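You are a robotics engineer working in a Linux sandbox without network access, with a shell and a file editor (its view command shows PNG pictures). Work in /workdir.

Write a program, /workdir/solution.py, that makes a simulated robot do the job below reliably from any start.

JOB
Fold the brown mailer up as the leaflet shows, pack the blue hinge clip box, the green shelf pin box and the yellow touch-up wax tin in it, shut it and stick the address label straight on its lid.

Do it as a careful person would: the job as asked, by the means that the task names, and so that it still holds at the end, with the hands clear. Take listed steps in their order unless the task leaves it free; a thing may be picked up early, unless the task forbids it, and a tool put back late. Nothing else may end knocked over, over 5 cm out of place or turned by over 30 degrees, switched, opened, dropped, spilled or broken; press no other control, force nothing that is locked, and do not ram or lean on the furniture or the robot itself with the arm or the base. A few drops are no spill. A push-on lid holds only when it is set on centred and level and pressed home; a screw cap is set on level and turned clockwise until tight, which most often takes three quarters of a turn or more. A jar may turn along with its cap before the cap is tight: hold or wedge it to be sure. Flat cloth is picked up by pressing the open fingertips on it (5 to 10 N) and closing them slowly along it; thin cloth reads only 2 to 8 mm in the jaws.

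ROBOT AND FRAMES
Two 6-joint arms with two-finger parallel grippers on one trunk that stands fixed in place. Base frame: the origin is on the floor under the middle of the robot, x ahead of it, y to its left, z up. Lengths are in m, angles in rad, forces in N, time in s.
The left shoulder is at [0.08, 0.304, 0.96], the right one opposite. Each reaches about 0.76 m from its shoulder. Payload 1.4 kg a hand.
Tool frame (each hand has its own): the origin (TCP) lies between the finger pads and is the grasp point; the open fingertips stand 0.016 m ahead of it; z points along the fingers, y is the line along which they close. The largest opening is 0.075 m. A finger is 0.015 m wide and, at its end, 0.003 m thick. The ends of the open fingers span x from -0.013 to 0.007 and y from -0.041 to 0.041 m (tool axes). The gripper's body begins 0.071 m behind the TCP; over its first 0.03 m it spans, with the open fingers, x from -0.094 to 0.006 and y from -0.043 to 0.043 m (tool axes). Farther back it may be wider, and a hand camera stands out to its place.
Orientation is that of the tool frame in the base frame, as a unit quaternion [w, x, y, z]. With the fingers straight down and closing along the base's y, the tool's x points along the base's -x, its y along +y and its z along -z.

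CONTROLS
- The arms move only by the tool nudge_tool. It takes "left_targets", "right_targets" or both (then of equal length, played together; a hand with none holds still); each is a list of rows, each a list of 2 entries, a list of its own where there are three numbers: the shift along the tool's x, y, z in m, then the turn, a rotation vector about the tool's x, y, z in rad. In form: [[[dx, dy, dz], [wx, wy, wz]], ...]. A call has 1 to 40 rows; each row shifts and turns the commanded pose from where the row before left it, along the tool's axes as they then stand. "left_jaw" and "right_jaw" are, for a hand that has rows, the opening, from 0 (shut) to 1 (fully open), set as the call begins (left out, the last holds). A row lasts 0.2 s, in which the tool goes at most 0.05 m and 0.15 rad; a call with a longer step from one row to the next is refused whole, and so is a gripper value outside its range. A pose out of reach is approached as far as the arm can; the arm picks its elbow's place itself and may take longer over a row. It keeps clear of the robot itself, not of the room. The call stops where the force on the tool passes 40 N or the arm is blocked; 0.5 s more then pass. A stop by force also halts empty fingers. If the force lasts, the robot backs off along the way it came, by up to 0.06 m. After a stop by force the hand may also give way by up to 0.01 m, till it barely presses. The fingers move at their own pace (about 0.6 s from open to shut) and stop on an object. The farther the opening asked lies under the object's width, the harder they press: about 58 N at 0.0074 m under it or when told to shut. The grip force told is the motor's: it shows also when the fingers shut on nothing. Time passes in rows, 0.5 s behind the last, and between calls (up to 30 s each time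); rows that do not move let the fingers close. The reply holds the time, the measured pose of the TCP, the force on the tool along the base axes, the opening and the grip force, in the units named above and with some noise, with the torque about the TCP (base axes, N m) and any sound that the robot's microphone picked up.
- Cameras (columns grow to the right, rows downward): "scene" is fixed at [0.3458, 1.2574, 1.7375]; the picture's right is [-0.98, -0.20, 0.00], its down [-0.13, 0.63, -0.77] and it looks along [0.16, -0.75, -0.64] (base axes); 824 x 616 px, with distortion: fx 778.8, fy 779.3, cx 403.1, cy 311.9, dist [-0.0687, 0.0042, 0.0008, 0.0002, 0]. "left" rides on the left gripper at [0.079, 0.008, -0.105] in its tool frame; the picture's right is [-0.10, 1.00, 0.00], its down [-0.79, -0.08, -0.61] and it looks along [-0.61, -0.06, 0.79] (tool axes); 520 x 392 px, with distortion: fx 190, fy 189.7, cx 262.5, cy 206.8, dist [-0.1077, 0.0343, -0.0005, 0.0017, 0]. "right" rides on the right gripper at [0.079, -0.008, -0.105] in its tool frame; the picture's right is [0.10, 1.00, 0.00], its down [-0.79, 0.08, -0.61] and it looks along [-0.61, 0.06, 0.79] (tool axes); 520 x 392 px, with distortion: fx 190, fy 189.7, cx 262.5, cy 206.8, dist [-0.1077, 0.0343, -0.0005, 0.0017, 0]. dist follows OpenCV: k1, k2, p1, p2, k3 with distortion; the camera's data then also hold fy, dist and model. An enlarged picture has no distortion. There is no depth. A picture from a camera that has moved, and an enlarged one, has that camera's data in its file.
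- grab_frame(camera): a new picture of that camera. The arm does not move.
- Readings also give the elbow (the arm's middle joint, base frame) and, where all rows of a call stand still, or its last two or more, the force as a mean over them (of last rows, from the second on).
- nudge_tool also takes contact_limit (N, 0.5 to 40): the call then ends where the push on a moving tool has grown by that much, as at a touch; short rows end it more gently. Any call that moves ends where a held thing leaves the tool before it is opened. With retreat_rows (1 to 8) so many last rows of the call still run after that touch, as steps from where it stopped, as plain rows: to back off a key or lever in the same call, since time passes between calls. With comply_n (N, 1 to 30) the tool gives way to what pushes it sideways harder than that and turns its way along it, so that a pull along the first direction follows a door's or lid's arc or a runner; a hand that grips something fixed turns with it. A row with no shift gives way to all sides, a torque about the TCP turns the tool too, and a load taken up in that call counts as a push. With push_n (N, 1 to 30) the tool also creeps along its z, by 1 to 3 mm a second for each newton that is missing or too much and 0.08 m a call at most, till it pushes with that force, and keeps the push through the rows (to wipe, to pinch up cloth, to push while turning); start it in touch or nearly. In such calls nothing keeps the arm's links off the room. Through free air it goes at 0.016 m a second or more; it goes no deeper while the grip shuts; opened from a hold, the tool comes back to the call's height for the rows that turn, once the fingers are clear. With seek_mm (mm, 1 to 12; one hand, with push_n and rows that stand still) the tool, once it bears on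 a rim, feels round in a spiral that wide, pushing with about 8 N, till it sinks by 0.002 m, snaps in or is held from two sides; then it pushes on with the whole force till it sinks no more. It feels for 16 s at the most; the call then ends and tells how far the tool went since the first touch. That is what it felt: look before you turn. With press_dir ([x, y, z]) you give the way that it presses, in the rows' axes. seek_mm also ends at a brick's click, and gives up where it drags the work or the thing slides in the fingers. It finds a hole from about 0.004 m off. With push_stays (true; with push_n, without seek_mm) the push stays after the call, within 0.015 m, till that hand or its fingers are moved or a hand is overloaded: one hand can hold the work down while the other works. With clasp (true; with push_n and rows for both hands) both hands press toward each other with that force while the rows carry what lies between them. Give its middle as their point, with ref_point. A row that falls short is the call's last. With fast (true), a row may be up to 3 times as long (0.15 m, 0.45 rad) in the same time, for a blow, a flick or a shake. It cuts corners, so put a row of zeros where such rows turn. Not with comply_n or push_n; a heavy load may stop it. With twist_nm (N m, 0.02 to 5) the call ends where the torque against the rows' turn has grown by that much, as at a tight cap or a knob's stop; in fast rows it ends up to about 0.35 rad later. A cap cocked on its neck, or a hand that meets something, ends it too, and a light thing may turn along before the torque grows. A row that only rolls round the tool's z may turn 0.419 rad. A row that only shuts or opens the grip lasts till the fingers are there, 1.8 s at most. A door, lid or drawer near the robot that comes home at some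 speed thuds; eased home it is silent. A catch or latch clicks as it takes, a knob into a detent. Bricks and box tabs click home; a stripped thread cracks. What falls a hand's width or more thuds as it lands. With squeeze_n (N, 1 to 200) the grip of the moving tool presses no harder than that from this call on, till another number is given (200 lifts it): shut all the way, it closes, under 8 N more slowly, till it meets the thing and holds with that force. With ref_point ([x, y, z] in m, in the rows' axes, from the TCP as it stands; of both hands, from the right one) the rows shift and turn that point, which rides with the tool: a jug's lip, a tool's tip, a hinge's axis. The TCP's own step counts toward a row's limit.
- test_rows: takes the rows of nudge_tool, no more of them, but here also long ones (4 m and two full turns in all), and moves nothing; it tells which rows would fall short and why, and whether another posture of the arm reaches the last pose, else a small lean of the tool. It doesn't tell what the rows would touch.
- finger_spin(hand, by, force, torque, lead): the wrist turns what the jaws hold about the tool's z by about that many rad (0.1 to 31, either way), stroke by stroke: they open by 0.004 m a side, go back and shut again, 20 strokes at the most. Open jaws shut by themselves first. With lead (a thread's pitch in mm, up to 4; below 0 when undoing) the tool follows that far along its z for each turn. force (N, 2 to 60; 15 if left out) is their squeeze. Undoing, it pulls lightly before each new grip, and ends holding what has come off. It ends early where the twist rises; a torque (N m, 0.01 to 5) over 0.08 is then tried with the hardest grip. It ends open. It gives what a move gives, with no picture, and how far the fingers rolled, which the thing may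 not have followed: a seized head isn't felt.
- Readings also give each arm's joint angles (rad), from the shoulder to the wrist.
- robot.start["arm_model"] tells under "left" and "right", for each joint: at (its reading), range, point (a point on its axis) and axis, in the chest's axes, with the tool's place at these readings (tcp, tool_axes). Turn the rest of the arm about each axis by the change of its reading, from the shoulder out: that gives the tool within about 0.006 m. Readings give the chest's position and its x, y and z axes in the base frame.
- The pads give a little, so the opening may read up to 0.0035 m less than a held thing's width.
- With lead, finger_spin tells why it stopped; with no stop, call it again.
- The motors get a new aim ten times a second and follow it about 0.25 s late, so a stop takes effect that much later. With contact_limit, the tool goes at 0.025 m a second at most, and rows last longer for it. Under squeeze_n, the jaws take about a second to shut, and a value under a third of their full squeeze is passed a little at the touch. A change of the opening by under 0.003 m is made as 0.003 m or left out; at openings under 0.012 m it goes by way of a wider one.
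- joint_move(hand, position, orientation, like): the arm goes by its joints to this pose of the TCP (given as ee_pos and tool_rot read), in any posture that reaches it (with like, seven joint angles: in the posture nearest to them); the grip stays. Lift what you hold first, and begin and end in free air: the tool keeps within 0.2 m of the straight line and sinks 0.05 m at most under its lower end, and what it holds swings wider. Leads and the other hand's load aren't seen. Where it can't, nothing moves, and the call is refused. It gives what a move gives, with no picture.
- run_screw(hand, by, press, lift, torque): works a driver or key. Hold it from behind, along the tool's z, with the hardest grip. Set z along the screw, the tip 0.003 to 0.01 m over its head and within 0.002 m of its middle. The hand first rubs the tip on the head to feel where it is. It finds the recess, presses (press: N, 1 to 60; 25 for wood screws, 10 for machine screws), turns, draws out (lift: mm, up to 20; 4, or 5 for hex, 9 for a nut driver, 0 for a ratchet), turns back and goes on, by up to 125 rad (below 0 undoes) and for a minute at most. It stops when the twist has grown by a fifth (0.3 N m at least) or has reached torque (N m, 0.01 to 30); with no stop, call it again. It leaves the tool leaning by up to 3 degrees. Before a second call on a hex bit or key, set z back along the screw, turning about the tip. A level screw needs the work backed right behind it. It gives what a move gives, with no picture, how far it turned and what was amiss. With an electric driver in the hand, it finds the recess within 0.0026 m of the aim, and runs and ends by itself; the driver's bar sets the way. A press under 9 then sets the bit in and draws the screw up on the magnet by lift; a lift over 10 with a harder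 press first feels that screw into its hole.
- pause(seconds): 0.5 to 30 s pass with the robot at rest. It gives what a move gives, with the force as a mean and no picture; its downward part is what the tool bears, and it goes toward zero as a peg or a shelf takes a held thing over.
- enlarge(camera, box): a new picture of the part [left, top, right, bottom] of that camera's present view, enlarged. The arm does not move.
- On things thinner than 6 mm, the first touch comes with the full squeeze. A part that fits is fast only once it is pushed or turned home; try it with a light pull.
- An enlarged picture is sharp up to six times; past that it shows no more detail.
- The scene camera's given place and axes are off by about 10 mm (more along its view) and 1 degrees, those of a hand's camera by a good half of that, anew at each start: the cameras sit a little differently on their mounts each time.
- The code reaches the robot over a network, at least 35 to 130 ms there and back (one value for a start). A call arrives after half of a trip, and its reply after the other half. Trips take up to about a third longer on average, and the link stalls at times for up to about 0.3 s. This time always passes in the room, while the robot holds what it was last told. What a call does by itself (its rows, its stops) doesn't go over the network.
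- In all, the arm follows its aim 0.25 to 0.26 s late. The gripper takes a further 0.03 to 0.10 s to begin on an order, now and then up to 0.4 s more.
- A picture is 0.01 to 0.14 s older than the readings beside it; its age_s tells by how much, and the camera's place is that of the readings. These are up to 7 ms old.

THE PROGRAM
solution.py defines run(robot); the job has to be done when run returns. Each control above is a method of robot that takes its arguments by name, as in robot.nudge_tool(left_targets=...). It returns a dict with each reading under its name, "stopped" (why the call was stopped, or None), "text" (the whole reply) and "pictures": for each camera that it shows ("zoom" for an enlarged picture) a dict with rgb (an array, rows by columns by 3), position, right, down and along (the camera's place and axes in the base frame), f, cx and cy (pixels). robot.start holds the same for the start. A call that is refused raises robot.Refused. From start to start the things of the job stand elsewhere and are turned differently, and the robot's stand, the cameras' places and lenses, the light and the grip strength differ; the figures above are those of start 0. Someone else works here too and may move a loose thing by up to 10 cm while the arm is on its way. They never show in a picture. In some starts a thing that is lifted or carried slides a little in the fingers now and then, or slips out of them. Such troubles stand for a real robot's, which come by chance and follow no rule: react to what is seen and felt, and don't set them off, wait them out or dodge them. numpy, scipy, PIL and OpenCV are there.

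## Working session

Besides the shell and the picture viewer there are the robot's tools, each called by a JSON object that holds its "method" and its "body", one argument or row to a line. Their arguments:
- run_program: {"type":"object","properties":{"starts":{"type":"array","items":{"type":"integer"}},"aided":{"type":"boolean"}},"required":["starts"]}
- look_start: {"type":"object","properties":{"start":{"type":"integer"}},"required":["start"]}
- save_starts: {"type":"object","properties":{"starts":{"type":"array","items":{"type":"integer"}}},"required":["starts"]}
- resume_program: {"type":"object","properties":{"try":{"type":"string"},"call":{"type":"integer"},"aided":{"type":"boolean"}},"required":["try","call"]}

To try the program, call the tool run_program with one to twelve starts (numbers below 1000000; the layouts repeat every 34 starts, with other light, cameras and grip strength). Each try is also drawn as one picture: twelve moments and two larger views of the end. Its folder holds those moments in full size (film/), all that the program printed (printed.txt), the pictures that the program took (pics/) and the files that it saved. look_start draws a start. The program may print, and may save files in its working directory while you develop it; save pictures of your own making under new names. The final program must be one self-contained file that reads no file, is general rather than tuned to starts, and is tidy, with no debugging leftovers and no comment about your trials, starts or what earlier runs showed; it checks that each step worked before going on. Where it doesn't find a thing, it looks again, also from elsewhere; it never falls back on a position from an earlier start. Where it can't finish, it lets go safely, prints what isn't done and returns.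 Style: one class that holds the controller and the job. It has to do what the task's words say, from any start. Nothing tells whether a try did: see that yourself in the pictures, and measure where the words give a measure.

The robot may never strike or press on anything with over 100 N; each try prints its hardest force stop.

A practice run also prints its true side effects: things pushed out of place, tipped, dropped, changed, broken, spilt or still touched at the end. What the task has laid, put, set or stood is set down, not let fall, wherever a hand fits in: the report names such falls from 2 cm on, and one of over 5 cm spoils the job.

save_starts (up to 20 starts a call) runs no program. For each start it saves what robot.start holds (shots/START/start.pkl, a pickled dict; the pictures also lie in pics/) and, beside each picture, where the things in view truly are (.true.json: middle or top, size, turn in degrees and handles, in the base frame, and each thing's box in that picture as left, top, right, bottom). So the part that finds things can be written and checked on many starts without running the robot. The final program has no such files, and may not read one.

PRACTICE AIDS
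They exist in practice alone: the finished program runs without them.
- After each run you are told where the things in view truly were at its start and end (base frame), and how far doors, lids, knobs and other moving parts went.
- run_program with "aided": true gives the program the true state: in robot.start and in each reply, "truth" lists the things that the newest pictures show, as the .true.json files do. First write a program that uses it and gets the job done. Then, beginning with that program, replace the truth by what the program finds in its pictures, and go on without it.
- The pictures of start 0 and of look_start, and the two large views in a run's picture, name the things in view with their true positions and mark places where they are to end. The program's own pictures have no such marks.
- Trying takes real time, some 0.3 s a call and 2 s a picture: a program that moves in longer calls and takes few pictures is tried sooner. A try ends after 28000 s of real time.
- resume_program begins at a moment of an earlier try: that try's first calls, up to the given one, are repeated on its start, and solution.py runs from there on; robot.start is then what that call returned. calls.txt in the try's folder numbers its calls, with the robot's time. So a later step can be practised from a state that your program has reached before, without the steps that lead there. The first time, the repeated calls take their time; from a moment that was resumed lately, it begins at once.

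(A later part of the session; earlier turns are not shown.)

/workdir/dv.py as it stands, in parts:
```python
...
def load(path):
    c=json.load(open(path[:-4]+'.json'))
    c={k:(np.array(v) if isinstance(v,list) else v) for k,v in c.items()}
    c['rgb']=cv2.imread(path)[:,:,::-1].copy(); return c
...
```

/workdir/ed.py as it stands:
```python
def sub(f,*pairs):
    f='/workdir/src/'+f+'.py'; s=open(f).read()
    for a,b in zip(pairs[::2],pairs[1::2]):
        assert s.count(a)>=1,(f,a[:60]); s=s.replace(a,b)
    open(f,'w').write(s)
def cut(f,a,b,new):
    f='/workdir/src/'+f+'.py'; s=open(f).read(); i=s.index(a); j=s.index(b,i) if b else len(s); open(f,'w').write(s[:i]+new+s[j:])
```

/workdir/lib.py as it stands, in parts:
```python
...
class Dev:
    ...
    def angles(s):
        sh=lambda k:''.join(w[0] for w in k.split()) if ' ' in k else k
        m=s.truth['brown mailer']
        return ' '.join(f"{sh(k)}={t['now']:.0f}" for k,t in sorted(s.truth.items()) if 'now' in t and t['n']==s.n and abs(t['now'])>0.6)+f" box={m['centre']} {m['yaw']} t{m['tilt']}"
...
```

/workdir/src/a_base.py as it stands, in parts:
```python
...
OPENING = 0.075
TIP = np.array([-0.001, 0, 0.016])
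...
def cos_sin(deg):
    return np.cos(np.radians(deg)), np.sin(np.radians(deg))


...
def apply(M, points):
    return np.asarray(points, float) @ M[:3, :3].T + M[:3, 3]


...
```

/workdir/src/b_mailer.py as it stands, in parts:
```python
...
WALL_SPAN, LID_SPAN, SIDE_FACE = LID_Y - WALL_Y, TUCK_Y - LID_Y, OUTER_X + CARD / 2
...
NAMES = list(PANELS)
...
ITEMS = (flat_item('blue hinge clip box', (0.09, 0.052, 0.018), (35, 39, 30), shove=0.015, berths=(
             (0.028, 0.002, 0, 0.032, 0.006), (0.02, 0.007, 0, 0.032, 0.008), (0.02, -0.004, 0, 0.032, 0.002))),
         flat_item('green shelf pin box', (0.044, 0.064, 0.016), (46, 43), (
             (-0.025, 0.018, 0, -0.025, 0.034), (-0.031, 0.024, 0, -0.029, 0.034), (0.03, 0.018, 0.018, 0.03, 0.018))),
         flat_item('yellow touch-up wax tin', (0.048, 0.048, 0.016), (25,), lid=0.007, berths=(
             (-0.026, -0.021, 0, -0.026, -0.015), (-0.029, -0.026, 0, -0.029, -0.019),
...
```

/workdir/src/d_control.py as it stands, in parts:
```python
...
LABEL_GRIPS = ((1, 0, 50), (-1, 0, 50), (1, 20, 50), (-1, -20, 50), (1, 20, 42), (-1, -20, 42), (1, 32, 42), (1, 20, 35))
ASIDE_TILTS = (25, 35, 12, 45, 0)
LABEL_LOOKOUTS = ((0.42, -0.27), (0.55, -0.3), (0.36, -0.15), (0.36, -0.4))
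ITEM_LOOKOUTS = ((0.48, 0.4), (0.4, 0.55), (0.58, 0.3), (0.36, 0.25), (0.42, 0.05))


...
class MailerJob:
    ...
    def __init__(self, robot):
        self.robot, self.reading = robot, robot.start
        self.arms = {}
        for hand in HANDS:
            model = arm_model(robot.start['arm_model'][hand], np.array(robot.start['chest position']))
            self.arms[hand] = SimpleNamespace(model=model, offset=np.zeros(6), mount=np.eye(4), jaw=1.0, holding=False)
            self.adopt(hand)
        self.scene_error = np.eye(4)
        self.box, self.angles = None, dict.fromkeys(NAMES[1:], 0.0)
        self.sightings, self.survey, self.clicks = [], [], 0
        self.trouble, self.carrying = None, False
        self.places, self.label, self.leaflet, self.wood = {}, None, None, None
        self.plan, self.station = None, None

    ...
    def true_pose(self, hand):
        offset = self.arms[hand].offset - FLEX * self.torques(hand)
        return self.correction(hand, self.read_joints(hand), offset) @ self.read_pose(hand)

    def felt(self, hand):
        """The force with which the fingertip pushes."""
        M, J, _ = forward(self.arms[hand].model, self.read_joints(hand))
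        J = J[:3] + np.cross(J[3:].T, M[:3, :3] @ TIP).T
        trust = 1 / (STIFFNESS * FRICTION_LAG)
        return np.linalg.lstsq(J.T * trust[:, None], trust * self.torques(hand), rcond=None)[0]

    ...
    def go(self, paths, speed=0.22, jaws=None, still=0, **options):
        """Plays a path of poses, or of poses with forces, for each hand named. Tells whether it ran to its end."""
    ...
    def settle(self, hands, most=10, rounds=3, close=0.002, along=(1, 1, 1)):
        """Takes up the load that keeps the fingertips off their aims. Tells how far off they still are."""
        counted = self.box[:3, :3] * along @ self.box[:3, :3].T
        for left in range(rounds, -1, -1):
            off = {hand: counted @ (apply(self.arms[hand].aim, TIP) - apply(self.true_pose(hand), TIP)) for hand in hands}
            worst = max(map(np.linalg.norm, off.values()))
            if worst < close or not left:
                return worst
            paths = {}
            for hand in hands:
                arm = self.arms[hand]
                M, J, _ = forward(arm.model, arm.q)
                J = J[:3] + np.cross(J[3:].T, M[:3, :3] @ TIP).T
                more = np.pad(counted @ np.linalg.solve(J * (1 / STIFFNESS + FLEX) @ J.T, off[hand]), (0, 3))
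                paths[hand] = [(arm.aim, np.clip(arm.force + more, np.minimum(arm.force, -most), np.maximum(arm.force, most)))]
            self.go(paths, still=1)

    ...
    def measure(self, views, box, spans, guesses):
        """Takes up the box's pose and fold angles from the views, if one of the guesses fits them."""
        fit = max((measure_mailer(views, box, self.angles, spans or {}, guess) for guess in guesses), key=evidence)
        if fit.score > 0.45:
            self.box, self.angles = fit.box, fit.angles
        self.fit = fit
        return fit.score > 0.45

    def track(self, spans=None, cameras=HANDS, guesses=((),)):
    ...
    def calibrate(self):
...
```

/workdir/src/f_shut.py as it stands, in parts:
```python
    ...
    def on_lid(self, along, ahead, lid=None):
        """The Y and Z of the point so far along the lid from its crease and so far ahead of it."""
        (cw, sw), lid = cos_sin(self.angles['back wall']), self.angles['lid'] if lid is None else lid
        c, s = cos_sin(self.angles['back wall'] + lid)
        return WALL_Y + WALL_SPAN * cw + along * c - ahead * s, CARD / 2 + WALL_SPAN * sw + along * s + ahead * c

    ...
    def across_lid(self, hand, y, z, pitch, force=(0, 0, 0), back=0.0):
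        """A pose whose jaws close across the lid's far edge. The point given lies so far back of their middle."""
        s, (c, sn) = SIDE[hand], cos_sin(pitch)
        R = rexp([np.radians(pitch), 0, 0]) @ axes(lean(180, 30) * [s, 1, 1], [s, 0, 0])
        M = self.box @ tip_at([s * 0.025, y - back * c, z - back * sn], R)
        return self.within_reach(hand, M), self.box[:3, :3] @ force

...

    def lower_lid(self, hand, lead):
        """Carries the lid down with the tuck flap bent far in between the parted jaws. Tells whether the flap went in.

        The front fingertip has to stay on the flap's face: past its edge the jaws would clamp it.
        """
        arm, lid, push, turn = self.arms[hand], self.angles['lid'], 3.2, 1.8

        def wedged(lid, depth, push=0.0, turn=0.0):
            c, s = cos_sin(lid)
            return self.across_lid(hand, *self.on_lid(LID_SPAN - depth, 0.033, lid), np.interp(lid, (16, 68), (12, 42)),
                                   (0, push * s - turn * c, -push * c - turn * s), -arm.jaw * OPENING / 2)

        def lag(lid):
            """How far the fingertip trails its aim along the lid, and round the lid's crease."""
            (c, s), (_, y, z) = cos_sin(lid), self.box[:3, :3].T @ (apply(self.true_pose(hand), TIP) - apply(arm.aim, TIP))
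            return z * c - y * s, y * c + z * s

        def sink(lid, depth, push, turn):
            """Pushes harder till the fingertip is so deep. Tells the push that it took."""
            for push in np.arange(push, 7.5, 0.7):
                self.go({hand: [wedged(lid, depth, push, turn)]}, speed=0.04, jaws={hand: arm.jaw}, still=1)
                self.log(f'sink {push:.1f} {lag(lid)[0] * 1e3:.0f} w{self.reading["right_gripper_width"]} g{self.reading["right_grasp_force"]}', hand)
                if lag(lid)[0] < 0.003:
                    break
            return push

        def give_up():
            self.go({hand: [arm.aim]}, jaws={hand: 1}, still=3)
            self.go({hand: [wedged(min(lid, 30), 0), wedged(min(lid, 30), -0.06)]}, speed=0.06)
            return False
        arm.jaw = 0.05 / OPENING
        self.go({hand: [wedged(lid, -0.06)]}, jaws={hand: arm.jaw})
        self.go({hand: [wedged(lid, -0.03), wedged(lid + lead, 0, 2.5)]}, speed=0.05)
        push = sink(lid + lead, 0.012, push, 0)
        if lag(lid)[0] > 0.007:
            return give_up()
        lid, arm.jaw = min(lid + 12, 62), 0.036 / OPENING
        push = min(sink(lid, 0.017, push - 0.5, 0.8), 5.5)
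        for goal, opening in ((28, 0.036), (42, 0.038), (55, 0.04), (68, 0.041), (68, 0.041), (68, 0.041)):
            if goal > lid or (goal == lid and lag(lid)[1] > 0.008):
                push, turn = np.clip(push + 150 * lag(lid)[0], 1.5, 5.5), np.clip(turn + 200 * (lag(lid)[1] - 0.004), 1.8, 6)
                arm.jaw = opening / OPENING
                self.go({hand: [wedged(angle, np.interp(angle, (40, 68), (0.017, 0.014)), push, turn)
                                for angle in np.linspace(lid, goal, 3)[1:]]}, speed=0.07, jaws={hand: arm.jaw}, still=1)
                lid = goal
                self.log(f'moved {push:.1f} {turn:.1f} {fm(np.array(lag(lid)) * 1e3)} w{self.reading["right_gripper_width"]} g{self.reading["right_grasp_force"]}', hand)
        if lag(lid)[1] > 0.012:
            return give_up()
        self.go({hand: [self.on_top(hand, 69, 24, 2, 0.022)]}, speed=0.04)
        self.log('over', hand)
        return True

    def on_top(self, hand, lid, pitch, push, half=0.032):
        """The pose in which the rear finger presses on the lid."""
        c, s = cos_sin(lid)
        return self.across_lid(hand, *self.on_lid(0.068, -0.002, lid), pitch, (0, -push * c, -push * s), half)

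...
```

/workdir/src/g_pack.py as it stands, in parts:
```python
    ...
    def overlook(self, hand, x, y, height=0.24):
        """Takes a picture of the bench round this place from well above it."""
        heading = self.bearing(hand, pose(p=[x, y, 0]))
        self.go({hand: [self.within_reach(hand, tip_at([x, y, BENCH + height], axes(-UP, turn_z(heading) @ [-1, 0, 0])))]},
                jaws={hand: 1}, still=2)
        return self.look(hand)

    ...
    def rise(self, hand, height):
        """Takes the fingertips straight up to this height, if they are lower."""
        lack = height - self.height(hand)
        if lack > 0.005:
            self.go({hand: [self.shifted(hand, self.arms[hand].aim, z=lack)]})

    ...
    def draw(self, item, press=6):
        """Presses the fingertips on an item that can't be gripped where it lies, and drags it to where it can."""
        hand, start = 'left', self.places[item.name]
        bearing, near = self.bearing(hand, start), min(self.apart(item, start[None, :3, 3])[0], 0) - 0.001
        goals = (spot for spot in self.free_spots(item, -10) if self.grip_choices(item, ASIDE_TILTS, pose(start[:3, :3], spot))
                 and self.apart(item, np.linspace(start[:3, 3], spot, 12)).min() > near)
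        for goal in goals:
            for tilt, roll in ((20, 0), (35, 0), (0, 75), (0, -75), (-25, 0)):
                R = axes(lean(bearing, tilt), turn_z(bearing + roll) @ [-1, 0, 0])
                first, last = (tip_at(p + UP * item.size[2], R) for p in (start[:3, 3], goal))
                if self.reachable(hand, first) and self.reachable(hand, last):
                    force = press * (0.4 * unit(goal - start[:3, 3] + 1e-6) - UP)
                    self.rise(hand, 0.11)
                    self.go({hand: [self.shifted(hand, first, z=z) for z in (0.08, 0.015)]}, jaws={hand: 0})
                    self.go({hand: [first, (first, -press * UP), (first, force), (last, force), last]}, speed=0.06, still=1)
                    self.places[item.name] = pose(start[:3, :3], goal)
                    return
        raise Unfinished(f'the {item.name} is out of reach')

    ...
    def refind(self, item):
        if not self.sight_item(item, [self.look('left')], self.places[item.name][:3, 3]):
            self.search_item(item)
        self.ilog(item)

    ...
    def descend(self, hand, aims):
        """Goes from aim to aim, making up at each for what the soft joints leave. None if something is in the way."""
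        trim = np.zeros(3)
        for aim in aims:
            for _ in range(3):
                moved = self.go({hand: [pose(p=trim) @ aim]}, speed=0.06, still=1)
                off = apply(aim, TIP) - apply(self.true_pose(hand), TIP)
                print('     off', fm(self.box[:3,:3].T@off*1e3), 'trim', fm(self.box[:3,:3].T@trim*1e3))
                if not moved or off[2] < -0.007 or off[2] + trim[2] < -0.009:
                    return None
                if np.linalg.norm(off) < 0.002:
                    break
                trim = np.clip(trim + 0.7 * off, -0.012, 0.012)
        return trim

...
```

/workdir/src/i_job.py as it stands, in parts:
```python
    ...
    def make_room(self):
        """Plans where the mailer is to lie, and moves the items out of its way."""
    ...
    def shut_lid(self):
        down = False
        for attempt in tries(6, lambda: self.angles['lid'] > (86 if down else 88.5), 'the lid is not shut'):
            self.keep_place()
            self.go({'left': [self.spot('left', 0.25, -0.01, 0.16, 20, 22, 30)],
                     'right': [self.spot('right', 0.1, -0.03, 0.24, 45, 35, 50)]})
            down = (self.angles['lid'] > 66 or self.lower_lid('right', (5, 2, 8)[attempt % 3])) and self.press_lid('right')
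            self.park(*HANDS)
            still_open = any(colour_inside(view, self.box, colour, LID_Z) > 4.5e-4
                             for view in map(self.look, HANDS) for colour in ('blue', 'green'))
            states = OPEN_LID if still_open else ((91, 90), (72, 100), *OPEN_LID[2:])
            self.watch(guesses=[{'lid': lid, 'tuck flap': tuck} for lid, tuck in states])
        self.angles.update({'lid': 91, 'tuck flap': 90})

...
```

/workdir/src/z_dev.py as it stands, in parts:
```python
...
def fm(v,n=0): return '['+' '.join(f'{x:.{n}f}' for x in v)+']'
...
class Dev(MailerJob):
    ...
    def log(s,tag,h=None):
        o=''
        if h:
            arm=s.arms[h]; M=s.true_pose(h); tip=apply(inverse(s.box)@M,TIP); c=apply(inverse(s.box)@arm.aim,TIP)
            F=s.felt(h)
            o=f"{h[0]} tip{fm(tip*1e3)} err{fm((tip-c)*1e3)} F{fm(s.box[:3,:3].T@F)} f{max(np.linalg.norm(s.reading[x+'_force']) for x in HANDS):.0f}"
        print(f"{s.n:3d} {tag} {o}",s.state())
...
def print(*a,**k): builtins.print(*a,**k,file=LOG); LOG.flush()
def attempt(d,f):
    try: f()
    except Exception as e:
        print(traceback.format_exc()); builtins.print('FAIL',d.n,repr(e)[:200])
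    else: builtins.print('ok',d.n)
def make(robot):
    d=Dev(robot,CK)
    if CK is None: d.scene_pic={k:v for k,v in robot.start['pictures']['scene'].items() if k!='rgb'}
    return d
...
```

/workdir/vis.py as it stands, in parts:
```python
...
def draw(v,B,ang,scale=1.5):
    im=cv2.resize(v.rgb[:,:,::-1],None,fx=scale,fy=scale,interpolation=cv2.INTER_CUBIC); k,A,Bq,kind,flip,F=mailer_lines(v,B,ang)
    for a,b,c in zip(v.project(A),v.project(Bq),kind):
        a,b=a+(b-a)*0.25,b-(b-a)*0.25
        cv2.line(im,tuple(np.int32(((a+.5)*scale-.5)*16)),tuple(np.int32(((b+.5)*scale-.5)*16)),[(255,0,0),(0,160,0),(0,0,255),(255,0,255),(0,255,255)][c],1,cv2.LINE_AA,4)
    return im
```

```bash
cd /workdir && python3 - <<'EOF'
from ed import *
sub('g_pack','for tilt, roll in ((20, 0), (35, 0), (0, 75), (0, -75), (-25, 0)):','for tilt, roll in DRAW_ATTITUDES:')
sub('d_control','ASIDE_TILTS = (25, 35, 12, 45, 0)\n','''ASIDE_TILTS = (25, 35, 12, 45, 0)
# The fingers' tilt and roll while they drag an item.
DRAW_ATTITUDES = ((20, 0), (35, 0), (0, 75), (0, -75), (-25, 0), *((tilt, roll) for tilt in (40, 50, 58, 65) for roll in (85, -85)))
''')
sub('f_shut',"""            for push in np.arange(push, 7.5, 0.7):
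                self.go({hand: [wedged(lid, depth, push, turn)]}, speed=0.04, jaws={hand: arm.jaw}, still=1)
""","""            jaws = {hand: arm.jaw} if turn else None
            for push in np.arange(push, 7.5, 0.7):
                self.go({hand: [wedged(lid, depth, push, turn)]}, speed=0.04, jaws=jaws, still=1)
                jaws = None
""")
EOF
python3 - <<'EOF'
import sys; sys.path.insert(0,'/workdir')
from ed import *
cut('f_shut','    def lower_lid(','    def on_top(','''    def lower_lid(self, hand, lead):
        """Carries the lid down with the tuck flap bent far in between the parted jaws. Tells whether the flap went in.

        The front fingertip has to stay on the flap's face: past its edge the jaws would clamp it.
        """
        arm, lid, turn = self.arms[hand], self.angles['lid'], 1.8

        def wedged(lid, depth, push=0.0, turn=0.0):
            c, s = cos_sin(lid)
            return self.across_lid(hand, *self.on_lid(LID_SPAN - depth, 0.033, lid), np.interp(lid, (16, 68), (12, 42)),
                                   (0, push * s - turn * c, -push * c - turn * s), -arm.jaw * OPENING / 2)

        def part(opening):
            """The order for the jaws, if they are not at this opening."""
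            before, arm.jaw = arm.jaw, opening / OPENING
            return {hand: arm.jaw} if arm.jaw != before else None

        def lag(lid):
            """How far the fingertip trails its aim along the lid, and round the lid's crease."""
            (c, s), (_, y, z) = cos_sin(lid), self.box[:3, :3].T @ (self.fingertip(hand) - apply(arm.aim, TIP))
            return z * c - y * s, y * c + z * s

        def sink(lid, depth, opening, least, turn=0.0):
            """Pushes harder till the fingertip is so deep. Tells the push that it took."""
            for push in np.arange(least, 7.5, 0.7):
                self.go(jaws=part(opening), paths={hand: [wedged(lid, depth, push, turn)]}, speed=0.04, still=1)
                self.log(f'sink {push:.1f} {lag(lid)[0] * 1e3:.0f} w{self.reading["right_gripper_width"]}', hand)
                if lag(lid)[0] < 0.0035:
                    break
            return push

        def give_up():
            self.go({hand: [arm.aim]}, jaws={hand: 1}, still=3)
            self.go({hand: [wedged(min(lid, 30), depth) for depth in (0, -0.06)]}, speed=0.06)
            return False
        self.go(jaws=part(0.05), paths={hand: [wedged(lid, -0.06)]})
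        self.go({hand: [wedged(lid, -0.03), wedged(lid + lead, 0, 2.5)]}, speed=0.05)
        push = sink(lid + lead, 0.011, 0.05, 3)
        if lag(lid)[0] > 0.007:
            return give_up()
        lid = min(lid + 12, 62)
        push = sink(lid, 0.017, 0.036, push - 0.3, 0.8)
        for goal, opening in ((28, 0.036), (42, 0.036), (55, 0.04), (68, 0.04), (68, 0.04), (68, 0.04)):
            if goal > lid or (goal == lid and lag(lid)[1] > 0.008):
                push, turn = np.clip(push + 150 * lag(lid)[0], 1.5, 5.5), np.clip(turn + 200 * (lag(lid)[1] - 0.004), 1.8, 6)
                self.go(jaws=part(opening), paths={hand: [wedged(angle, np.interp(angle, (40, 68), (0.017, 0.014)), push, turn)
                                                          for angle in np.linspace(lid, goal, 3)[1:]]}, speed=0.07, still=1)
                lid = goal
                self.log(f'moved {push:.1f} {turn:.1f} {fm(np.array(lag(lid)) * 1e3)} w{self.reading["right_gripper_width"]}', hand)
        if lag(lid)[1] > 0.012:
            return give_up()
        self.go({hand: [self.on_top(hand, 69, 24, 2, 0.022)]}, speed=0.04)
        self.log('over', hand)
        return True

''')
sub('d_control','''    def felt(self, hand):''','''    def fingertip(self, hand):
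        return apply(self.true_pose(hand), TIP)

    def felt(self, hand):''','apply(self.arms[hand].aim, TIP) - apply(self.true_pose(hand), TIP)','apply(self.arms[hand].aim, TIP) - self.fingertip(hand)')
sub('g_pack','apply(aim, TIP) - apply(self.true_pose(hand), TIP)','apply(aim, TIP) - self.fingertip(hand)')
EOF
cat src/e_fold.py
```

```text
    # ------------------------------------------------------------ sliding the mailer

    def drag(self, points, goal, level=CARD, tilt=0, press=9):
        """Presses a fingertip of each hand on the given point of the card and moves both till the box is at the goal."""
        def at(hand, box, z, force=(0, 0, 0)):
            R = box[:3, :3] @ axes(lean(90, tilt), [0, -1, 0]) if tilt else axes(-UP, [-1, 0, 0])
            return self.within_reach(hand, tip_at(apply(box, [*points[hand], level + z]), R)), np.array(force, float)
        self.go({h: [at(h, self.box, 0.1), at(h, self.box, 0.012)] for h in HANDS}, jaws={h: 0 for h in HANDS})
        stages, paths = [between(self.box, goal, u) for u in np.linspace(0, 1, 6)], {}
        for h in HANDS:
            pulls = [0.52 * press * unit(apply(b, [*points[h], 0]) - apply(a, [*points[h], 0]) + 1e-9)
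                     for a, b in zip(stages, stages[1:])]
            paths[h] = [at(h, self.box, 0, force) for force in (0 * UP, -UP, -2 * UP, -press * UP, pulls[0] - press * UP)]
            paths[h] += [at(h, box, 0, pull - UP * press) for box, pull in zip(stages[1:], pulls)]
        if self.go(paths, speed=0.07, still=1):
            self.settle(HANDS, 7, 2, 0.006, (1, 1, 0))
        tips, spots = (np.array([complex(*p[h][:2]) for h in HANDS])
                       for p in ({h: apply(self.true_pose(h), TIP) for h in HANDS}, points))
        turn = np.angle((tips[0] - tips[1]) / (spots[0] - spots[1]))
        middle = tips.mean() - np.exp(1j * turn) * spots.mean()
        self.box = on_bench(middle.real, middle.imag, np.degrees(turn))
        for h in HANDS: self.log('dragged', h)
        self.go({h: [at(h, self.box, z) for z in (0, 0.017, 0.127)] for h in HANDS}, still=1)

    def slide(self, goal):
        """Takes the front wall between the jaws and slides the box to the goal."""
        hand = 'left' if goal[1, 3] + self.box[1, 3] > 0 else 'right'

        def at(z):
            return self.spot(hand, 0.045, -WALL_Y - 0.003, z, 0, 52 if self.angles['tuck flap'] > 30 else 12, 90)
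        aside = 0.2 + max(0, SIDE[hand] * (goal[1, 3] - self.box[1, 3]))
        self.go({OTHER[hand]: [self.overview(OTHER[hand], aside, -0.03, 0.18, 20, 22, 30)]})
        self.pinch(hand, [at(0.12), at(0.08)], at(0.036))
        start, path = self.box, []
        for u in np.linspace(0, 1, 5)[1:]:
            self.box = between(start, goal, u)
            path.append(at(0.036))
        self.follow(hand, path, speed=0.08, still=1)
        self.log('slid', hand)
        self.let_go(hand, [at(0.1)])

    def bring(self, goal):
        """Moves the mailer to the goal in the way that its state allows, turning it by an eighth of a turn at a time."""
        self.station, stuck = goal, 0
        for attempt in range(16):
            start, (far, turn) = self.box, gap(self.box, goal)
            if max(far / 0.012, turn / 0.06) < max(1, attempt / 6) + stuck:
                self.station = self.box if stuck else goal
                return
            stop = between(self.box, goal, 0.8 / max(turn, 0.8))
            if self.angles['back wall'] < 20:
                self.drag({hand: -0.1 * SIDE[hand] * between(self.box, stop, 0.5)[1, :2] for hand in HANDS}, stop)
            else:
                if self.angles['lid'] > 86:
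                    self.drag({hand: (0.075 * SIDE[hand], 0) for hand in HANDS}, stop, LID_Z)
                elif self.angles['front wall'] < 78:
                    self.drag({hand: (0.125 * SIDE[hand], -0.028) for hand in HANDS}, stop, tilt=12)
                else:
                    self.slide(stop)
                self.park(*HANDS)
            self.watch()
            stuck += np.less(gap(self.box, start), (0.004, 0.02)).all()
        raise Unfinished('the mailer does not slide to its place')

    def go_on_at(self, station):
        """Takes both hands clear, looks for the mailer and brings it to the station."""
        self.park(*HANDS)
        self.watch()
        self.bring(station)

    def keep_place(self):
        """Brings the mailer back if it has been pushed far off its station."""
        if np.greater(gap(self.box, self.station), (0.035, 0.17)).any():
            self.go_on_at(self.station)
            self.park(*HANDS)

    # ------------------------------------------------------------ folding

    def spot(self, hand, out, y, z, toward=0, tilt=0, roll=0, force=(0, 0, 0), box=None):
        """A fingertip's pose and force in the box frame, X counted toward the hand's own side.

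        The fingers lean by tilt, inward at toward 0 and to the back at 90. Roll swings the camera outward.
        """
        flip, box = np.array([SIDE[hand], 1, 1]), self.box if box is None else box
        R = axes(lean(180 - toward, tilt) * flip, turn_z(roll) @ [0, -1, 0] * flip)
        return self.within_reach(hand, box @ tip_at(flip * [out, y, z], R)), box[:3, :3] @ (flip * force)

    def overview(self, hand, *place):
        """A spot above the mailer, taken as if its front faced the robot."""
        return self.spot(hand, *place, box=on_bench(*self.box[:2, 3], np.clip(wrap(heading_of(self.box) + 90), -15, 20) - 90))

    def tip(self, hand):
        return apply(inverse(self.box) @ self.true_pose(hand), TIP) * [SIDE[hand], 1, 1]

    def lookout(self, hand):
        if self.angles['left outer wall'] > 80:
            return self.overview(hand, 0.21, -0.01, 0.18, 15, 20, 25)
        return self.overview(hand, 0.13, -0.03, 0.16, 20, 22, 30)

    def shifted(self, hand, place, out=0.0, y=0.0, z=0.0):
        M = place[0] if isinstance(place, tuple) else place
        return self.within_reach(hand, pose(p=self.box[:3, :3] @ [SIDE[hand] * out, y, z]) @ M)

    def backed(self, hand, by):
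        return self.arms[hand].aim @ pose(p=[0, 0, -by])

    def pressing(self, hand, out, y, toward, tilt, roll, force=(0, 0, -16)):
        """The way down to the card and the press that holds it on the bench."""
        z = CARD + 0.004 * cos_sin(tilt)[1]
        return [self.spot(hand, out, y, z + 0.012, toward, tilt, roll), self.spot(hand, out, y, z, toward, tilt, roll),
                self.spot(hand, out, y, z, toward, tilt, roll, force)]

    def unpress(self, hand):
        """Takes a pressing hand off the card; the jaws part a little, since the card may cling to their tips."""
        self.go({hand: [self.arms[hand].aim, self.backed(hand, 0.008)]}, speed=0.05)
        self.go({hand: [self.backed(hand, 0.003)]}, jaws={hand: 0.15}, still=1)

    def lift_rim(self, hand, crease, outward, width, angle, push, attitude, dwell, fade=0.6):
        """Presses the outer finger's pad against the rim of a flap that lies flat, and carries it up by friction."""
        crease, outward, half = np.array(crease), np.array(outward), self.arms[hand].jaw * OPENING / 2

        def at(r, z, inward=0.0, up=0.0):
            M, force = self.spot(hand, *(crease + r * outward), z, *attitude, force=(*(-inward * outward), up))
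            return M @ pose(p=[0, half * np.sign(M[2, 1]), 0]), force

        def pad():
            M = inverse(self.box) @ self.true_pose(hand)
            p = apply(M, TIP - [0, half * np.sign(M[2, 1]), 0])
            return (p[:2] * [SIDE[hand], 1] - crease) @ outward, p[2]
        self.go({hand: [at(width + 0.009, 0.012)]}, speed=0.1)
        self.go({hand: [at(width + 0.007, 0, 0, -2.5)]}, speed=0.05)
        z = np.clip(pad()[1], -0.003, 0.001)
        self.go({hand: [at(width, z, 3, -2.5), at(width, z, push + 1, -2)]}, speed=0.03)
        self.log(f'rim {np.multiply(pad(), 1e3).round(1)}', hand)
        if pad()[0] < width - 0.012:
            self.go({hand: [at(width + 0.009, 0.003)]}, speed=0.05)
            return
        radius = np.clip(pad()[0], width - 0.006, width + 0.006)
        self.go({hand: [at(radius * c, z + radius * s, push * (1 - fade * s), c - (1 - fade / 1.2) * push * s)
                        for c, s in map(cos_sin, np.linspace(0, angle, 7)[1:])]}, speed=0.05, still=1)
        for _ in range(3):
            self.log(f'lifted {np.multiply(pad(), 1e3).round(1)}', hand)
            reached = np.degrees(np.arctan2(pad()[1] - z, pad()[0]))
            if reached > angle - 13:
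                break
            (c, s), arm = cos_sin(reached), self.arms[hand]
            self.go({hand: [(arm.aim, arm.force[:3] + at(0, 0, 1.2 * s, 1.2 * c)[1])]}, still=1)
        self.wait(dwell)
        c, s = cos_sin(angle)
        self.go({hand: [at(radius * c + 0.002, z + radius * s), at(width + 0.006, z + radius * s + 0.005)]}, speed=0.1)
        self.log('left', hand)

    def holds_at(self, hand, place):
        """Whether the hand presses the box down at this place already. If it holds it otherwise, it lets go."""
        arm = self.arms[hand]
        if arm.holding and (not arm.force.any() or np.greater(gap(arm.aim, place[0]), (0.012, 0.15)).any()):
            self.leave(hand)
        return arm.holding

    def hold_down(self, hand, out, y, attitude):
        path = self.pressing(hand, out, y, *attitude)
        if not self.holds_at(hand, path[-1]):
            self.go({hand: [self.shifted(hand, path[0], z=0.06)]}, jaws={hand: 0})
            self.arms[hand].holding = True
            self.go({hand: path}, speed=0.1)

    def fold_wall(self, wall):
        """Stands the front or the back wall up: by its left ear at first, then by pushing it far over."""
        ear, pushes = f'left {wall.split()[0]} ear', 0
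        for _ in tries(12, lambda: self.angles[wall] > 85.5 - 4 * max(pushes - 1, 0), f'the {wall} does not stand'):
            self.keep_place()
            if self.angles[wall] < 25 and self.angles[ear] < 11:
                self.lift_ear(wall)
            else:
                self.hold_down('right', *WALL_HOLDS[wall])
                if self.angles[wall] < 40 or self.angles[ear] > 6:
                    self.raise_wall(wall, ear)
                else:
                    (self.push_back_wall if wall == 'back wall' else self.push_front_wall)()
                    pushes += 1
            self.park('left')
            self.watch({wall: (0, 110), ear: (-10, 50)}, ['left'])

    def lift_ear(self, wall):
        """Gives the wall's left ear a first bend, so that a finger can get under it."""
        hand, way = 'left', 1 if wall == 'back wall' else -1
        self.hold_down('right', -0.005, 0.02 * way, (-15, 25, 50) if way > 0 else (20, 25, 70))
        self.go({hand: [self.spot(hand, 0.16, 0.08 * way, 0.05, 0, 13, 0)]}, jaws={hand: 0.5})
        self.lift_rim(hand, (EAR_X, 0.08 * way), (1, 0), 0.0523, 48, 5, (0, 13, 0), 0.5)
        self.go({hand: [self.spot(hand, 0.17, 0.08 * way, 0.07, 0, 13, 0)]})

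    def ear_grip(self, hand, wall, angle, ear, slant):
        """The pose in which the jaws pinch the wall's ear at these fold angles, slanting toward the wall's crease."""
        flip, way = np.array([SIDE[hand], 1, 1]), -1 if wall == 'front wall' else 1
        (c, s), (ce, se), (cs, ss) = cos_sin(angle), cos_sin(ear), cos_sin(slant)
        radial = np.array([0, way * c, s])
        outward = np.array([ce, -way * s * se, c * se])
        R = axes(-(cs * outward + ss * radial) * flip, way * (ss * outward - cs * radial) * flip)
        p = np.array([EAR_X, way * WALL_Y, CARD / 2]) + 0.031 * radial + 0.035 * outward
        return self.box @ tip_at(p * flip, R, np.array([-0.002, 0, 0.006]))

    def pinches(self, hand):
        """Whether there is card between the shut jaws."""
        return self.reading[f'{hand}_gripper_width'] > 0.001

    def follow(self, hand, poses, **options):
        """Goes through the poses, taking the path up again where loose card has slipped in the jaws."""
        if not self.go({hand: poses}, **options):
            self.go({hand: poses[-1:]}, **options)

    def raise_wall(self, wall, ear):
        """Takes the ear between the jaws, turns the wall up by it and bends the ear back into the wall's plane."""
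        hand, angle, (*stages, rest) = 'left', self.angles[wall], WALL_STAGES[wall]
        if angle > 25:
            stages = [(angle, self.angles[ear] + 5, rest[2] - 6)] + [s for s in stages if s[0] > 80]
        grip = self.ear_grip(hand, wall, *stages[0])
        if angle > 25:
            way_in = [grip @ pose(p=[0, 0, -0.033]), grip]
        else:
            up = 0.0035 + max(0, 0.0523 * cos_sin(self.angles[ear] + 5)[1] - 0.0205)
            way_in = [self.shifted(hand, grip, out, 0, z) for out, z in ((0.048, up), (0.022, up), (0, 0.0035))]
        above = self.shifted(hand, way_in[0], 0.012, 0, 0.04)
        self.go({hand: [above]}, jaws={hand: 0.42})
        self.go({hand: way_in[:1]}, speed=0.1)
        self.go({hand: way_in[1:]}, speed=0.06)
        self.go({}, jaws={hand: 0}, still=6, squeeze_n=20)
        self.log(f'shut {self.reading[hand + "_gripper_width"]}', hand)
        if not self.pinches(hand):
            return self.let_go(hand, [way_in[0], above])
        for a, b in zip(stages, stages[1:]):
            self.follow(hand, [self.ear_grip(hand, wall, *u) for u in np.linspace(a, b, 5)[1:]])
        self.wait(9)
        self.log('dwelt', hand)
        self.follow(hand, [self.ear_grip(hand, wall, *u) for u in np.linspace(stages[-1], rest, 4)[1:]])
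        self.go({}, jaws={hand: 0.35}, still=2, squeeze_n=200)
        self.go({hand: [self.backed(hand, 0.04), self.shifted(hand, self.backed(hand, 0.04), z=0.04),
                        self.spot(hand, 0.18, -0.03, 0.14, 10, 25, 10)]})
        self.angles.update({wall: 52, ear: 0})

    def overbend(self, hand, at, start, angle, stiffness, dwell, firm=0):
        """Pushes a flap from its start far beyond where it is to rest, and keeps it there till the crease has set."""
        self.go({hand: [at(a, push=stiffness * min(a - start, 70)) for a in np.linspace(start, angle, 13)[1:]]}, speed=0.06)
        self.settle([hand], 110 * stiffness)
        self.log('settled', hand)
        if firm:
            (aim, way), force = at(angle, push=1), self.arms[hand].force[:3]
            self.go({hand: [(aim, force + way * (firm - force @ way))]}, still=1)
        self.wait(dwell)
        self.log('dwelt', hand)
        self.go({hand: [at(a, push=stiffness * p) for a, p in ((angle - 20, 35), (angle - 45, 7))]}, speed=0.08)

    def push_back_wall(self, angle=150):
        hand, start = 'left', self.angles['back wall']

        def at(a, off=0.0, out=None, push=0.0):
            (c, s), u = cos_sin(a), np.clip((a - 70) / 70, 0, 1)
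            y, z = WALL_Y + 0.048 * c + (off + 0.007) * s, CARD / 2 + 0.048 * s - (off + 0.007) * c
            return self.spot(hand, out or 0.082 - 0.012 * u, y, z, -8, 63 - 23 * u, 0, (0, -push * s, push * c))
        first = at(start, 0.012, 0.17)
        self.go({hand: [self.shifted(hand, first, z=z) for z in (0.06, 0)]}, jaws={hand: 0})
        self.go({hand: [at(start, 0.012)]}, speed=0.07)
        self.overbend(hand, at, start, angle, 0.075, 15, 15)
        last = at(88, 0.015, 0.17)
        self.go({hand: [at(88, 0.015), last, self.shifted(hand, last, z=0.07)]})
        self.angles['back wall'] = 85

    def push_front_wall(self, angle=152):
        hand, start = 'left', self.angles['front wall']

        def at(a, off=0.0, push=0.0):
            c, s = cos_sin(a)
            y = WALL_Y + max(0.046 * c + 0.007 * s, 0.0585 * c + 0.003) if a < 90 else WALL_Y + 0.046 * c + 0.007 * s
            return self.spot(hand, 0.05, -y - off, max(CARD / 2 + 0.046 * s - 0.007 * c, 0.004),
                             *scheduled(FRONT_PUSH, a), (0, push * max(s, c), push * c))
        first = at(start, 0.012)
        self.go({hand: [self.shifted(hand, first, z=0.05)]}, jaws={hand: 0})
        self.go({hand: [first]}, speed=0.1)
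        self.log('behind', hand)
        self.overbend(hand, at, start, angle, 0.07, 15, 15)
        last = at(88, 0.015)
        self.go({hand: [last, self.shifted(hand, last, 0.03, 0, 0.06)]})
        self.angles['front wall'] = 85

    def squeeze_ear(self, hand, end, attempt):
        """Slides the parted jaws in astride the wall, sweeping its ear along, and squeezes the ear flat to the wall."""
        name, way, opening, inside = f'{hand} {end} ear', 1 if end == 'back' else -1, 0.042, 0.008
        wall = WALL_Y + 0.026 / np.tan(np.radians(self.angles[f'{end} wall']))

        def at(past, across, push=0.0, z=0.026):
            return self.spot(hand, EAR_X - past, way * (wall - across), z, 0, *((44, -87) if way > 0 else (38, -82)),
                             (-push, 0, 0))
        first, low = -0.028 - 0.004 * attempt - opening / 2 if self.angles[name] < 40 else 0, 0.018 + 0.004 * way
        self.go({hand: [self.shifted(hand, at(-0.06, first), z=z) for z in (0.06, 0.009)]}, jaws={hand: opening / OPENING})
        self.go({hand: [at(*u) for u in (
            (-0.043, first, 0, low), (-0.042, -opening / 2, 0, low), (-0.037, 0, 0, low + 0.003), (-0.025, inside - 0.002, 1, 0.022),
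            (0, inside - 0.002, 2.5), (0.015, inside, 3))]}, speed=0.06, still=1)
        self.settle([hand], 6, close=0.003)
        self.log('deep', hand)
        if self.tip(hand)[0] < EAR_X - 0.009:
            self.go({hand: [at(0.015, 0.004, 1.5)]}, speed=0.02, jaws={hand: 0}, still=6 + 8 * attempt, squeeze_n=15)
        self.log(f'shut {self.reading[hand + "_gripper_width"]}', hand)
        out = [at(past, inside) for past in (0.005, -0.035, -0.055)]
        self.go({hand: out[:2] + [self.shifted(hand, out[2], *u) for u in ((0.005, 0, 0.034), (0.02, -0.025 * (way + 1), 0.075))]},
                speed=0.1, jaws={hand: opening / OPENING}, squeeze_n=200)
        self.angles[name] = 86

    def fold_ears(self, hand):
        for end in ('back', 'front'):
            name = f'{hand} {end} ear'
            for attempt in tries(5, lambda: self.angles[name] > 77, f'the {name} does not stay in'):
                self.keep_place()
                self.hold_down(OTHER[hand], *EAR_HOLD)
                self.squeeze_ear(hand, end, attempt)
                self.park(hand)
                self.watch({name: (-20, 120), f'{end} wall': (50, 100)}, [hand])
        self.park(*HANDS)

    def astride(self, hand, out, z, tilt, slant, force=(0, 0, 0), y=-0.008, half=0.0):
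        """A pose whose jaws close across the side wall. The point given lies half outside of their middle."""
        (c, s), (cs, ss) = cos_sin(tilt), cos_sin(slant)
        toward, total = np.degrees(np.arctan2(ss, s * cs)), np.degrees(np.arccos(c * cs))
        return self.spot(hand, out - half * c, y, z + half * s, toward, total, 0, force)

    def lift_side(self, hand):
        self.go({hand: [self.spot(hand, 0.215, 0, 0.1, 0, 13, 0)]}, jaws={hand: 0.5})
        self.lift_rim(hand, ((TOP_X + INNER_X) / 2, 0), (1, 0), 0.06, 62, 7.5, (0, 13, 0), 1, 0.2)
        self.go({hand: [self.spot(hand, 0.225, 0, 0.1, 0, 13, 0)]})

    def raise_side(self, hand, jaw):
        """Takes the inner wall between the jaws and draws the side up by it, so that the outer wall's crease sets."""
        def at(outer, inner, off=0.0, up=0.0, push=0.0, half=0.0):
            (c, s), (ci, si) = cos_sin(outer), cos_sin(inner)
            return self.astride(hand, OUTER_X + 0.0626 * c + 0.035 * ci + off, CARD / 2 + 0.0626 * s + 0.035 * si + up,
                                90 - inner, 15, (-push * s, 0, 0), -0.02, half)
        wide = jaw * OPENING / 2 - 0.015
        first = (6 + 450 * wide, 44 + 180 * wide)
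        self.go({hand: [at(0, 42, 0.062, 0.07, half=wide)]}, jaws={hand: jaw})
        self.go({hand: [at(*u, half=wide) for u in ((0, 42, 0.06, -0.004), (0, 42, 0.02, -0.004), (4, 42, 0, -0.003))]}, speed=0.07)
        self.log('around', hand)
        self.go({hand: [at(*first)]}, jaws={hand: 0}, still=7, squeeze_n=20)
        self.log(f'shut {self.reading[hand + "_gripper_width"]}', hand)
        if self.pinches(hand):
            self.follow(hand, [at(*u, push=2.2) for u in np.linspace(first, (88, 92), 7)[1:]], speed=0.1)
            self.wait(8)
            self.log(f'dwelt {self.reading[hand + "_gripper_width"]}', hand)
            self.follow(hand, [at(*u) for u in np.linspace((88, 92), (56, 66), 4)[1:]], speed=0.1)
        self.go({}, jaws={hand: 0.35}, still=2, squeeze_n=200)
        self.go({hand: [self.backed(hand, 0.05), self.shifted(hand, self.backed(hand, 0.05), z=0.03)]})

    def over_side(self, hand, out, z, tilt=0, slant=50, force=(0, 0, 0), half=0.005):
        return self.astride(hand, out, z, tilt, slant, force, np.interp(slant, (25, 50), (-0.008, 0.026)), half)

    def roll_side(self, hand):
        """One finger backs the outer wall while the other rolls the inner wall over."""
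        opening, up = 0.048, 0.006 * (hand == 'left' and self.angles[f'{hand} wall top'] < 30)

        def at(out, z, tilt, slant, force=(0, 0, 0)):
            return self.over_side(hand, out, z, tilt, slant, force, opening / 2)
        self.go({hand: [at(0.235, 0.15, 45, 10), at(0.235, 0.03, 45, 10)]}, jaws={hand: opening / OPENING})
        self.go({hand: [at(0.19, 0.03, 45, 20, (-1, 0, 0)), at(0.135, 0.042, 45, 36, (-2, 0, 0))]}, speed=0.07)
        self.log('over', hand)
        self.follow(hand, [at(SIDE_FACE, 0.04 + up / 2, 45, 42, (-3, 0, -1))], speed=0.05, still=1)
        self.follow(hand, [at(SIDE_FACE, z + up, tilt, slant, (-2.5, 0, -1.5))
                           for z, tilt, slant in ((0.038, 30, 46), (0.036, 15, 49), (0.036, 0, 50))], speed=0.04, still=1)
        self.log('rolled', hand)
        self.lock_side(hand, 0.03 + up)

    def lock_side(self, hand, height):
        """Squeezes the rolled wall, so that its tabs come over their slots, and presses them home with the palm."""
        def at(z, force=(0, 0, 0)):
            return self.over_side(hand, SIDE_FACE, z, force=force)

        def palm(z, rub, push):
            M, force = self.over_side(hand, 0.09, z, force=(7, 0, -rub), half=-0.009)
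            return M, np.r_[force - UP * push, np.cross(M[:3, :3] @ (PALM_EDGE - TIP), -UP * push)]
        self.follow(hand, [at(height, (0, 0, -1))], speed=0.02, jaws={hand: 0}, still=7, squeeze_n=35)
        self.log(f'shut {self.reading[hand + "_gripper_width"]} {self.reading[hand + "_grasp_force"]}', hand)
        width = self.reading[f'{hand}_gripper_width']
        if self.pinches(hand) and self.tip(hand)[2] < 0.052:
            self.go({hand: [at(0.03, (6, 0, -1))]})
            self.follow(hand, [palm(0.03, 1, 0)], speed=0.02, jaws={hand: 0.24}, still=1, squeeze_n=200)
            self.follow(hand, [palm(0.015, 4, 2)], speed=0.02, still=1)
            self.log('rubbed', hand)
            for push in (8, 14, 19, 22) if width < 0.0168 else ():
                if self.clicks >= 2 or not self.go({hand: [palm(0.013, 3, push)]}, speed=0.02, still=2):
                    break
                self.log(f'palm {push}', hand)
            self.follow(hand, [palm(0.015, 0, 0), at(0.024)], speed=0.04)
        self.go({}, jaws={hand: max(0.4, (width + 0.012) / OPENING)}, still=2, squeeze_n=200)
        self.go({hand: [self.over_side(hand, SIDE_FACE, 0.08, 0, 45)]}, speed=0.12)

    def relock_side(self, hand):
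        """Comes down astride a wall that is rolled in but not locked, and squeezes it again."""
        self.go({hand: [self.over_side(hand, SIDE_FACE, z, 0, 45) for z in (0.13, 0.08)]}, jaws={hand: 0.4})
        self.go({hand: [self.over_side(hand, SIDE_FACE, 0.03)]}, speed=0.08, still=1)
        self.log('astride', hand)
        self.lock_side(hand, 0.026)

    def seat_tabs(self, hand, out):
        """Presses on the rolled wall's top, harder and harder, till both of its tabs have clicked home."""
        def at(z, push=0):
            return self.spot(hand, out, -0.012, z, 65, 11, 85, (0, 0, -push))
        self.go({hand: [at(0.12), at(0.08)]}, jaws={hand: 0.3}, still=1)
        self.settle([hand], 3, 1)
        for push in (3, 12, 19, 25, 31):
            if self.clicks >= 2 or self.tip(hand)[2] < 0.052 or not self.go({hand: [at(0.063, push)]}, speed=0.03, still=2):
                break
            self.log(f'seat {push}', hand)
        self.go({hand: [at(0.063), at(0.09)]})

    def fold_side(self, hand):
        """Lifts, raises, rolls and seats the side wall, each as its state asks for, till both tabs have clicked."""
        names = [f'{hand} {part}' for part in ('outer wall', 'wall top', 'inner wall')]
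        self.clicks, presses = 0, 0
        self.clear_wing(hand)
        for attempt in tries(16, lambda: self.clicks >= 2 and self.angles[names[0]] > 78, f'the {hand} side wall is not locked'):
            self.keep_place()
            outer, states = self.angles[names[0]], ROLLED_SIDE + RAISED_SIDE
            if outer > 78 and presses % 2 == 0:
                self.park(*HANDS)
                self.watch()
                self.seat_tabs(hand, (0.092, 0.088, 0.095)[presses % 3])
            else:
                self.hold_down(OTHER[hand], *SIDE_HOLD)
                if outer > 78:
                    self.relock_side(hand)
                elif outer > 33:
                    self.roll_side(hand)
                else:
                    self.lift_side(hand)
                    self.raise_side(hand, 1 if attempt in (2, 4, 5) else 0.7)
                    states = RAISED_SIDE
            presses += outer > 78
            self.park(hand)
            self.watch(None, [hand], [dict(zip(names, state)) for state in states])
        self.angles.update({**dict(zip(names, (90, 85, 95))), 'front wall': 89, 'back wall': 89,
                            f'{hand} front ear': 90, f'{hand} back ear': 90})
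        self.park(*HANDS)

    def leave(self, hand):
        """Takes a hand that holds the box down off it."""
        if self.pinches(hand) or self.tip(hand)[2] > 0.02:
            self.let_go(hand, [])
        else:
            self.unpress(hand)
        self.arms[hand].holding = False
        self.go({hand: [self.backed(hand, 0.07), self.lookout(hand)]}, still=1)

    def park(self, *hands):
        """Takes the hands to where their cameras overlook the box."""
        for hand in hands:
            if self.arms[hand].holding:
                self.leave(hand)
        self.go({hand: [self.lookout(hand)] for hand in hands}, still=1)
        for hand in hands:
            self.anchor(hand)
```

```bash
cd /workdir && python3 - <<'EOF'
import json,glob,numpy as np
rows=[]
for s in range(34):
    T={}
    for f in glob.glob(f'shots/{s}/**/*.true.json',recursive=True):
        j=json.load(open(f)); j=j if isinstance(j,list) else j.get('things',j)
        for t in j: T[t['name']]=t
    for n,t in T.items():
        if n.split()[0] in('blue','green','yellow'):
            c=t.get('centre') or t.get('middle'); rows.append((round(float(np.hypot(c[0]-.06,c[1]-.3)),3),s,n.split()[0],c[:2]))
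print(*sorted(rows)[-10:],sep='\n')
EOF
python3 - <<'EOF'
import sys; sys.path.insert(0,'/workdir')
from ed import *
sub('d_control','''        self.fit = fit
        return fit.score > 0.45''','''        self.fit = fit
        self.match = fit.score
        return fit.score > 0.45''',"self.box, self.angles = None, dict.fromkeys(NAMES[1:], 0.0)","self.box, self.angles, self.match = None, dict.fromkeys(NAMES[1:], 0.0), 0.0")
sub('i_job',"lambda: self.angles['lid'] > (86 if down else 88.5), 'the lid is not shut'","lambda: self.angles['lid'] > (86 if down else 88.5) and self.match > 0.55, 'the lid is not shut'")
EOF
cat > e3.py <<'EOF'
def run(robot):
    global DRAW_ATTITUDES
    d=make(robot)
    def f():
        global DRAW_ATTITUDES
        d.calibrate(); d.make_room()
        far=sorted(ITEMS,key=lambda i:-np.linalg.norm(d.places[i.name][:2,3]-[.06,.3]))
        for item,tilt in zip(far,(65,50)):
            DRAW_ATTITUDES=((tilt,85),(tilt,-85))
            d.overlook('left',*d.places[item.name][:2,3]); d.refind(item)
            old=d.free_spots
            d.free_spots=lambda it,t:[s for s in old(it,t) if np.linalg.norm(s-d.places[it.name][:3,3])>0.06]
            d.draw(item); print('goal',fm(d.places[item.name][:2,3]*1e3)); d.log('drawn','left')
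            d.free_spots=old
            d.rise('left',0.09); d.refind(item)
    attempt(d,f)
EOF
./mk e3.py
```

```text
(0.587, 18, 'green', [0.641, 0.383])
(0.591, 29, 'green', [0.651, 0.292])
(0.592, 6, 'green', [0.649, 0.36])
(0.604, 31, 'yellow', [0.662, 0.352])
(0.616, 8, 'yellow', [0.675, 0.327])
(0.62, 5, 'yellow', [0.678, 0.25])
(0.624, 4, 'yellow', [0.681, 0.241])
(0.625, 0, 'yellow', [0.669, 0.442])
(0.638, 14, 'yellow', [0.693, 0.381])
(0.644, 18, 'yellow', [0.679, 0.478])
```

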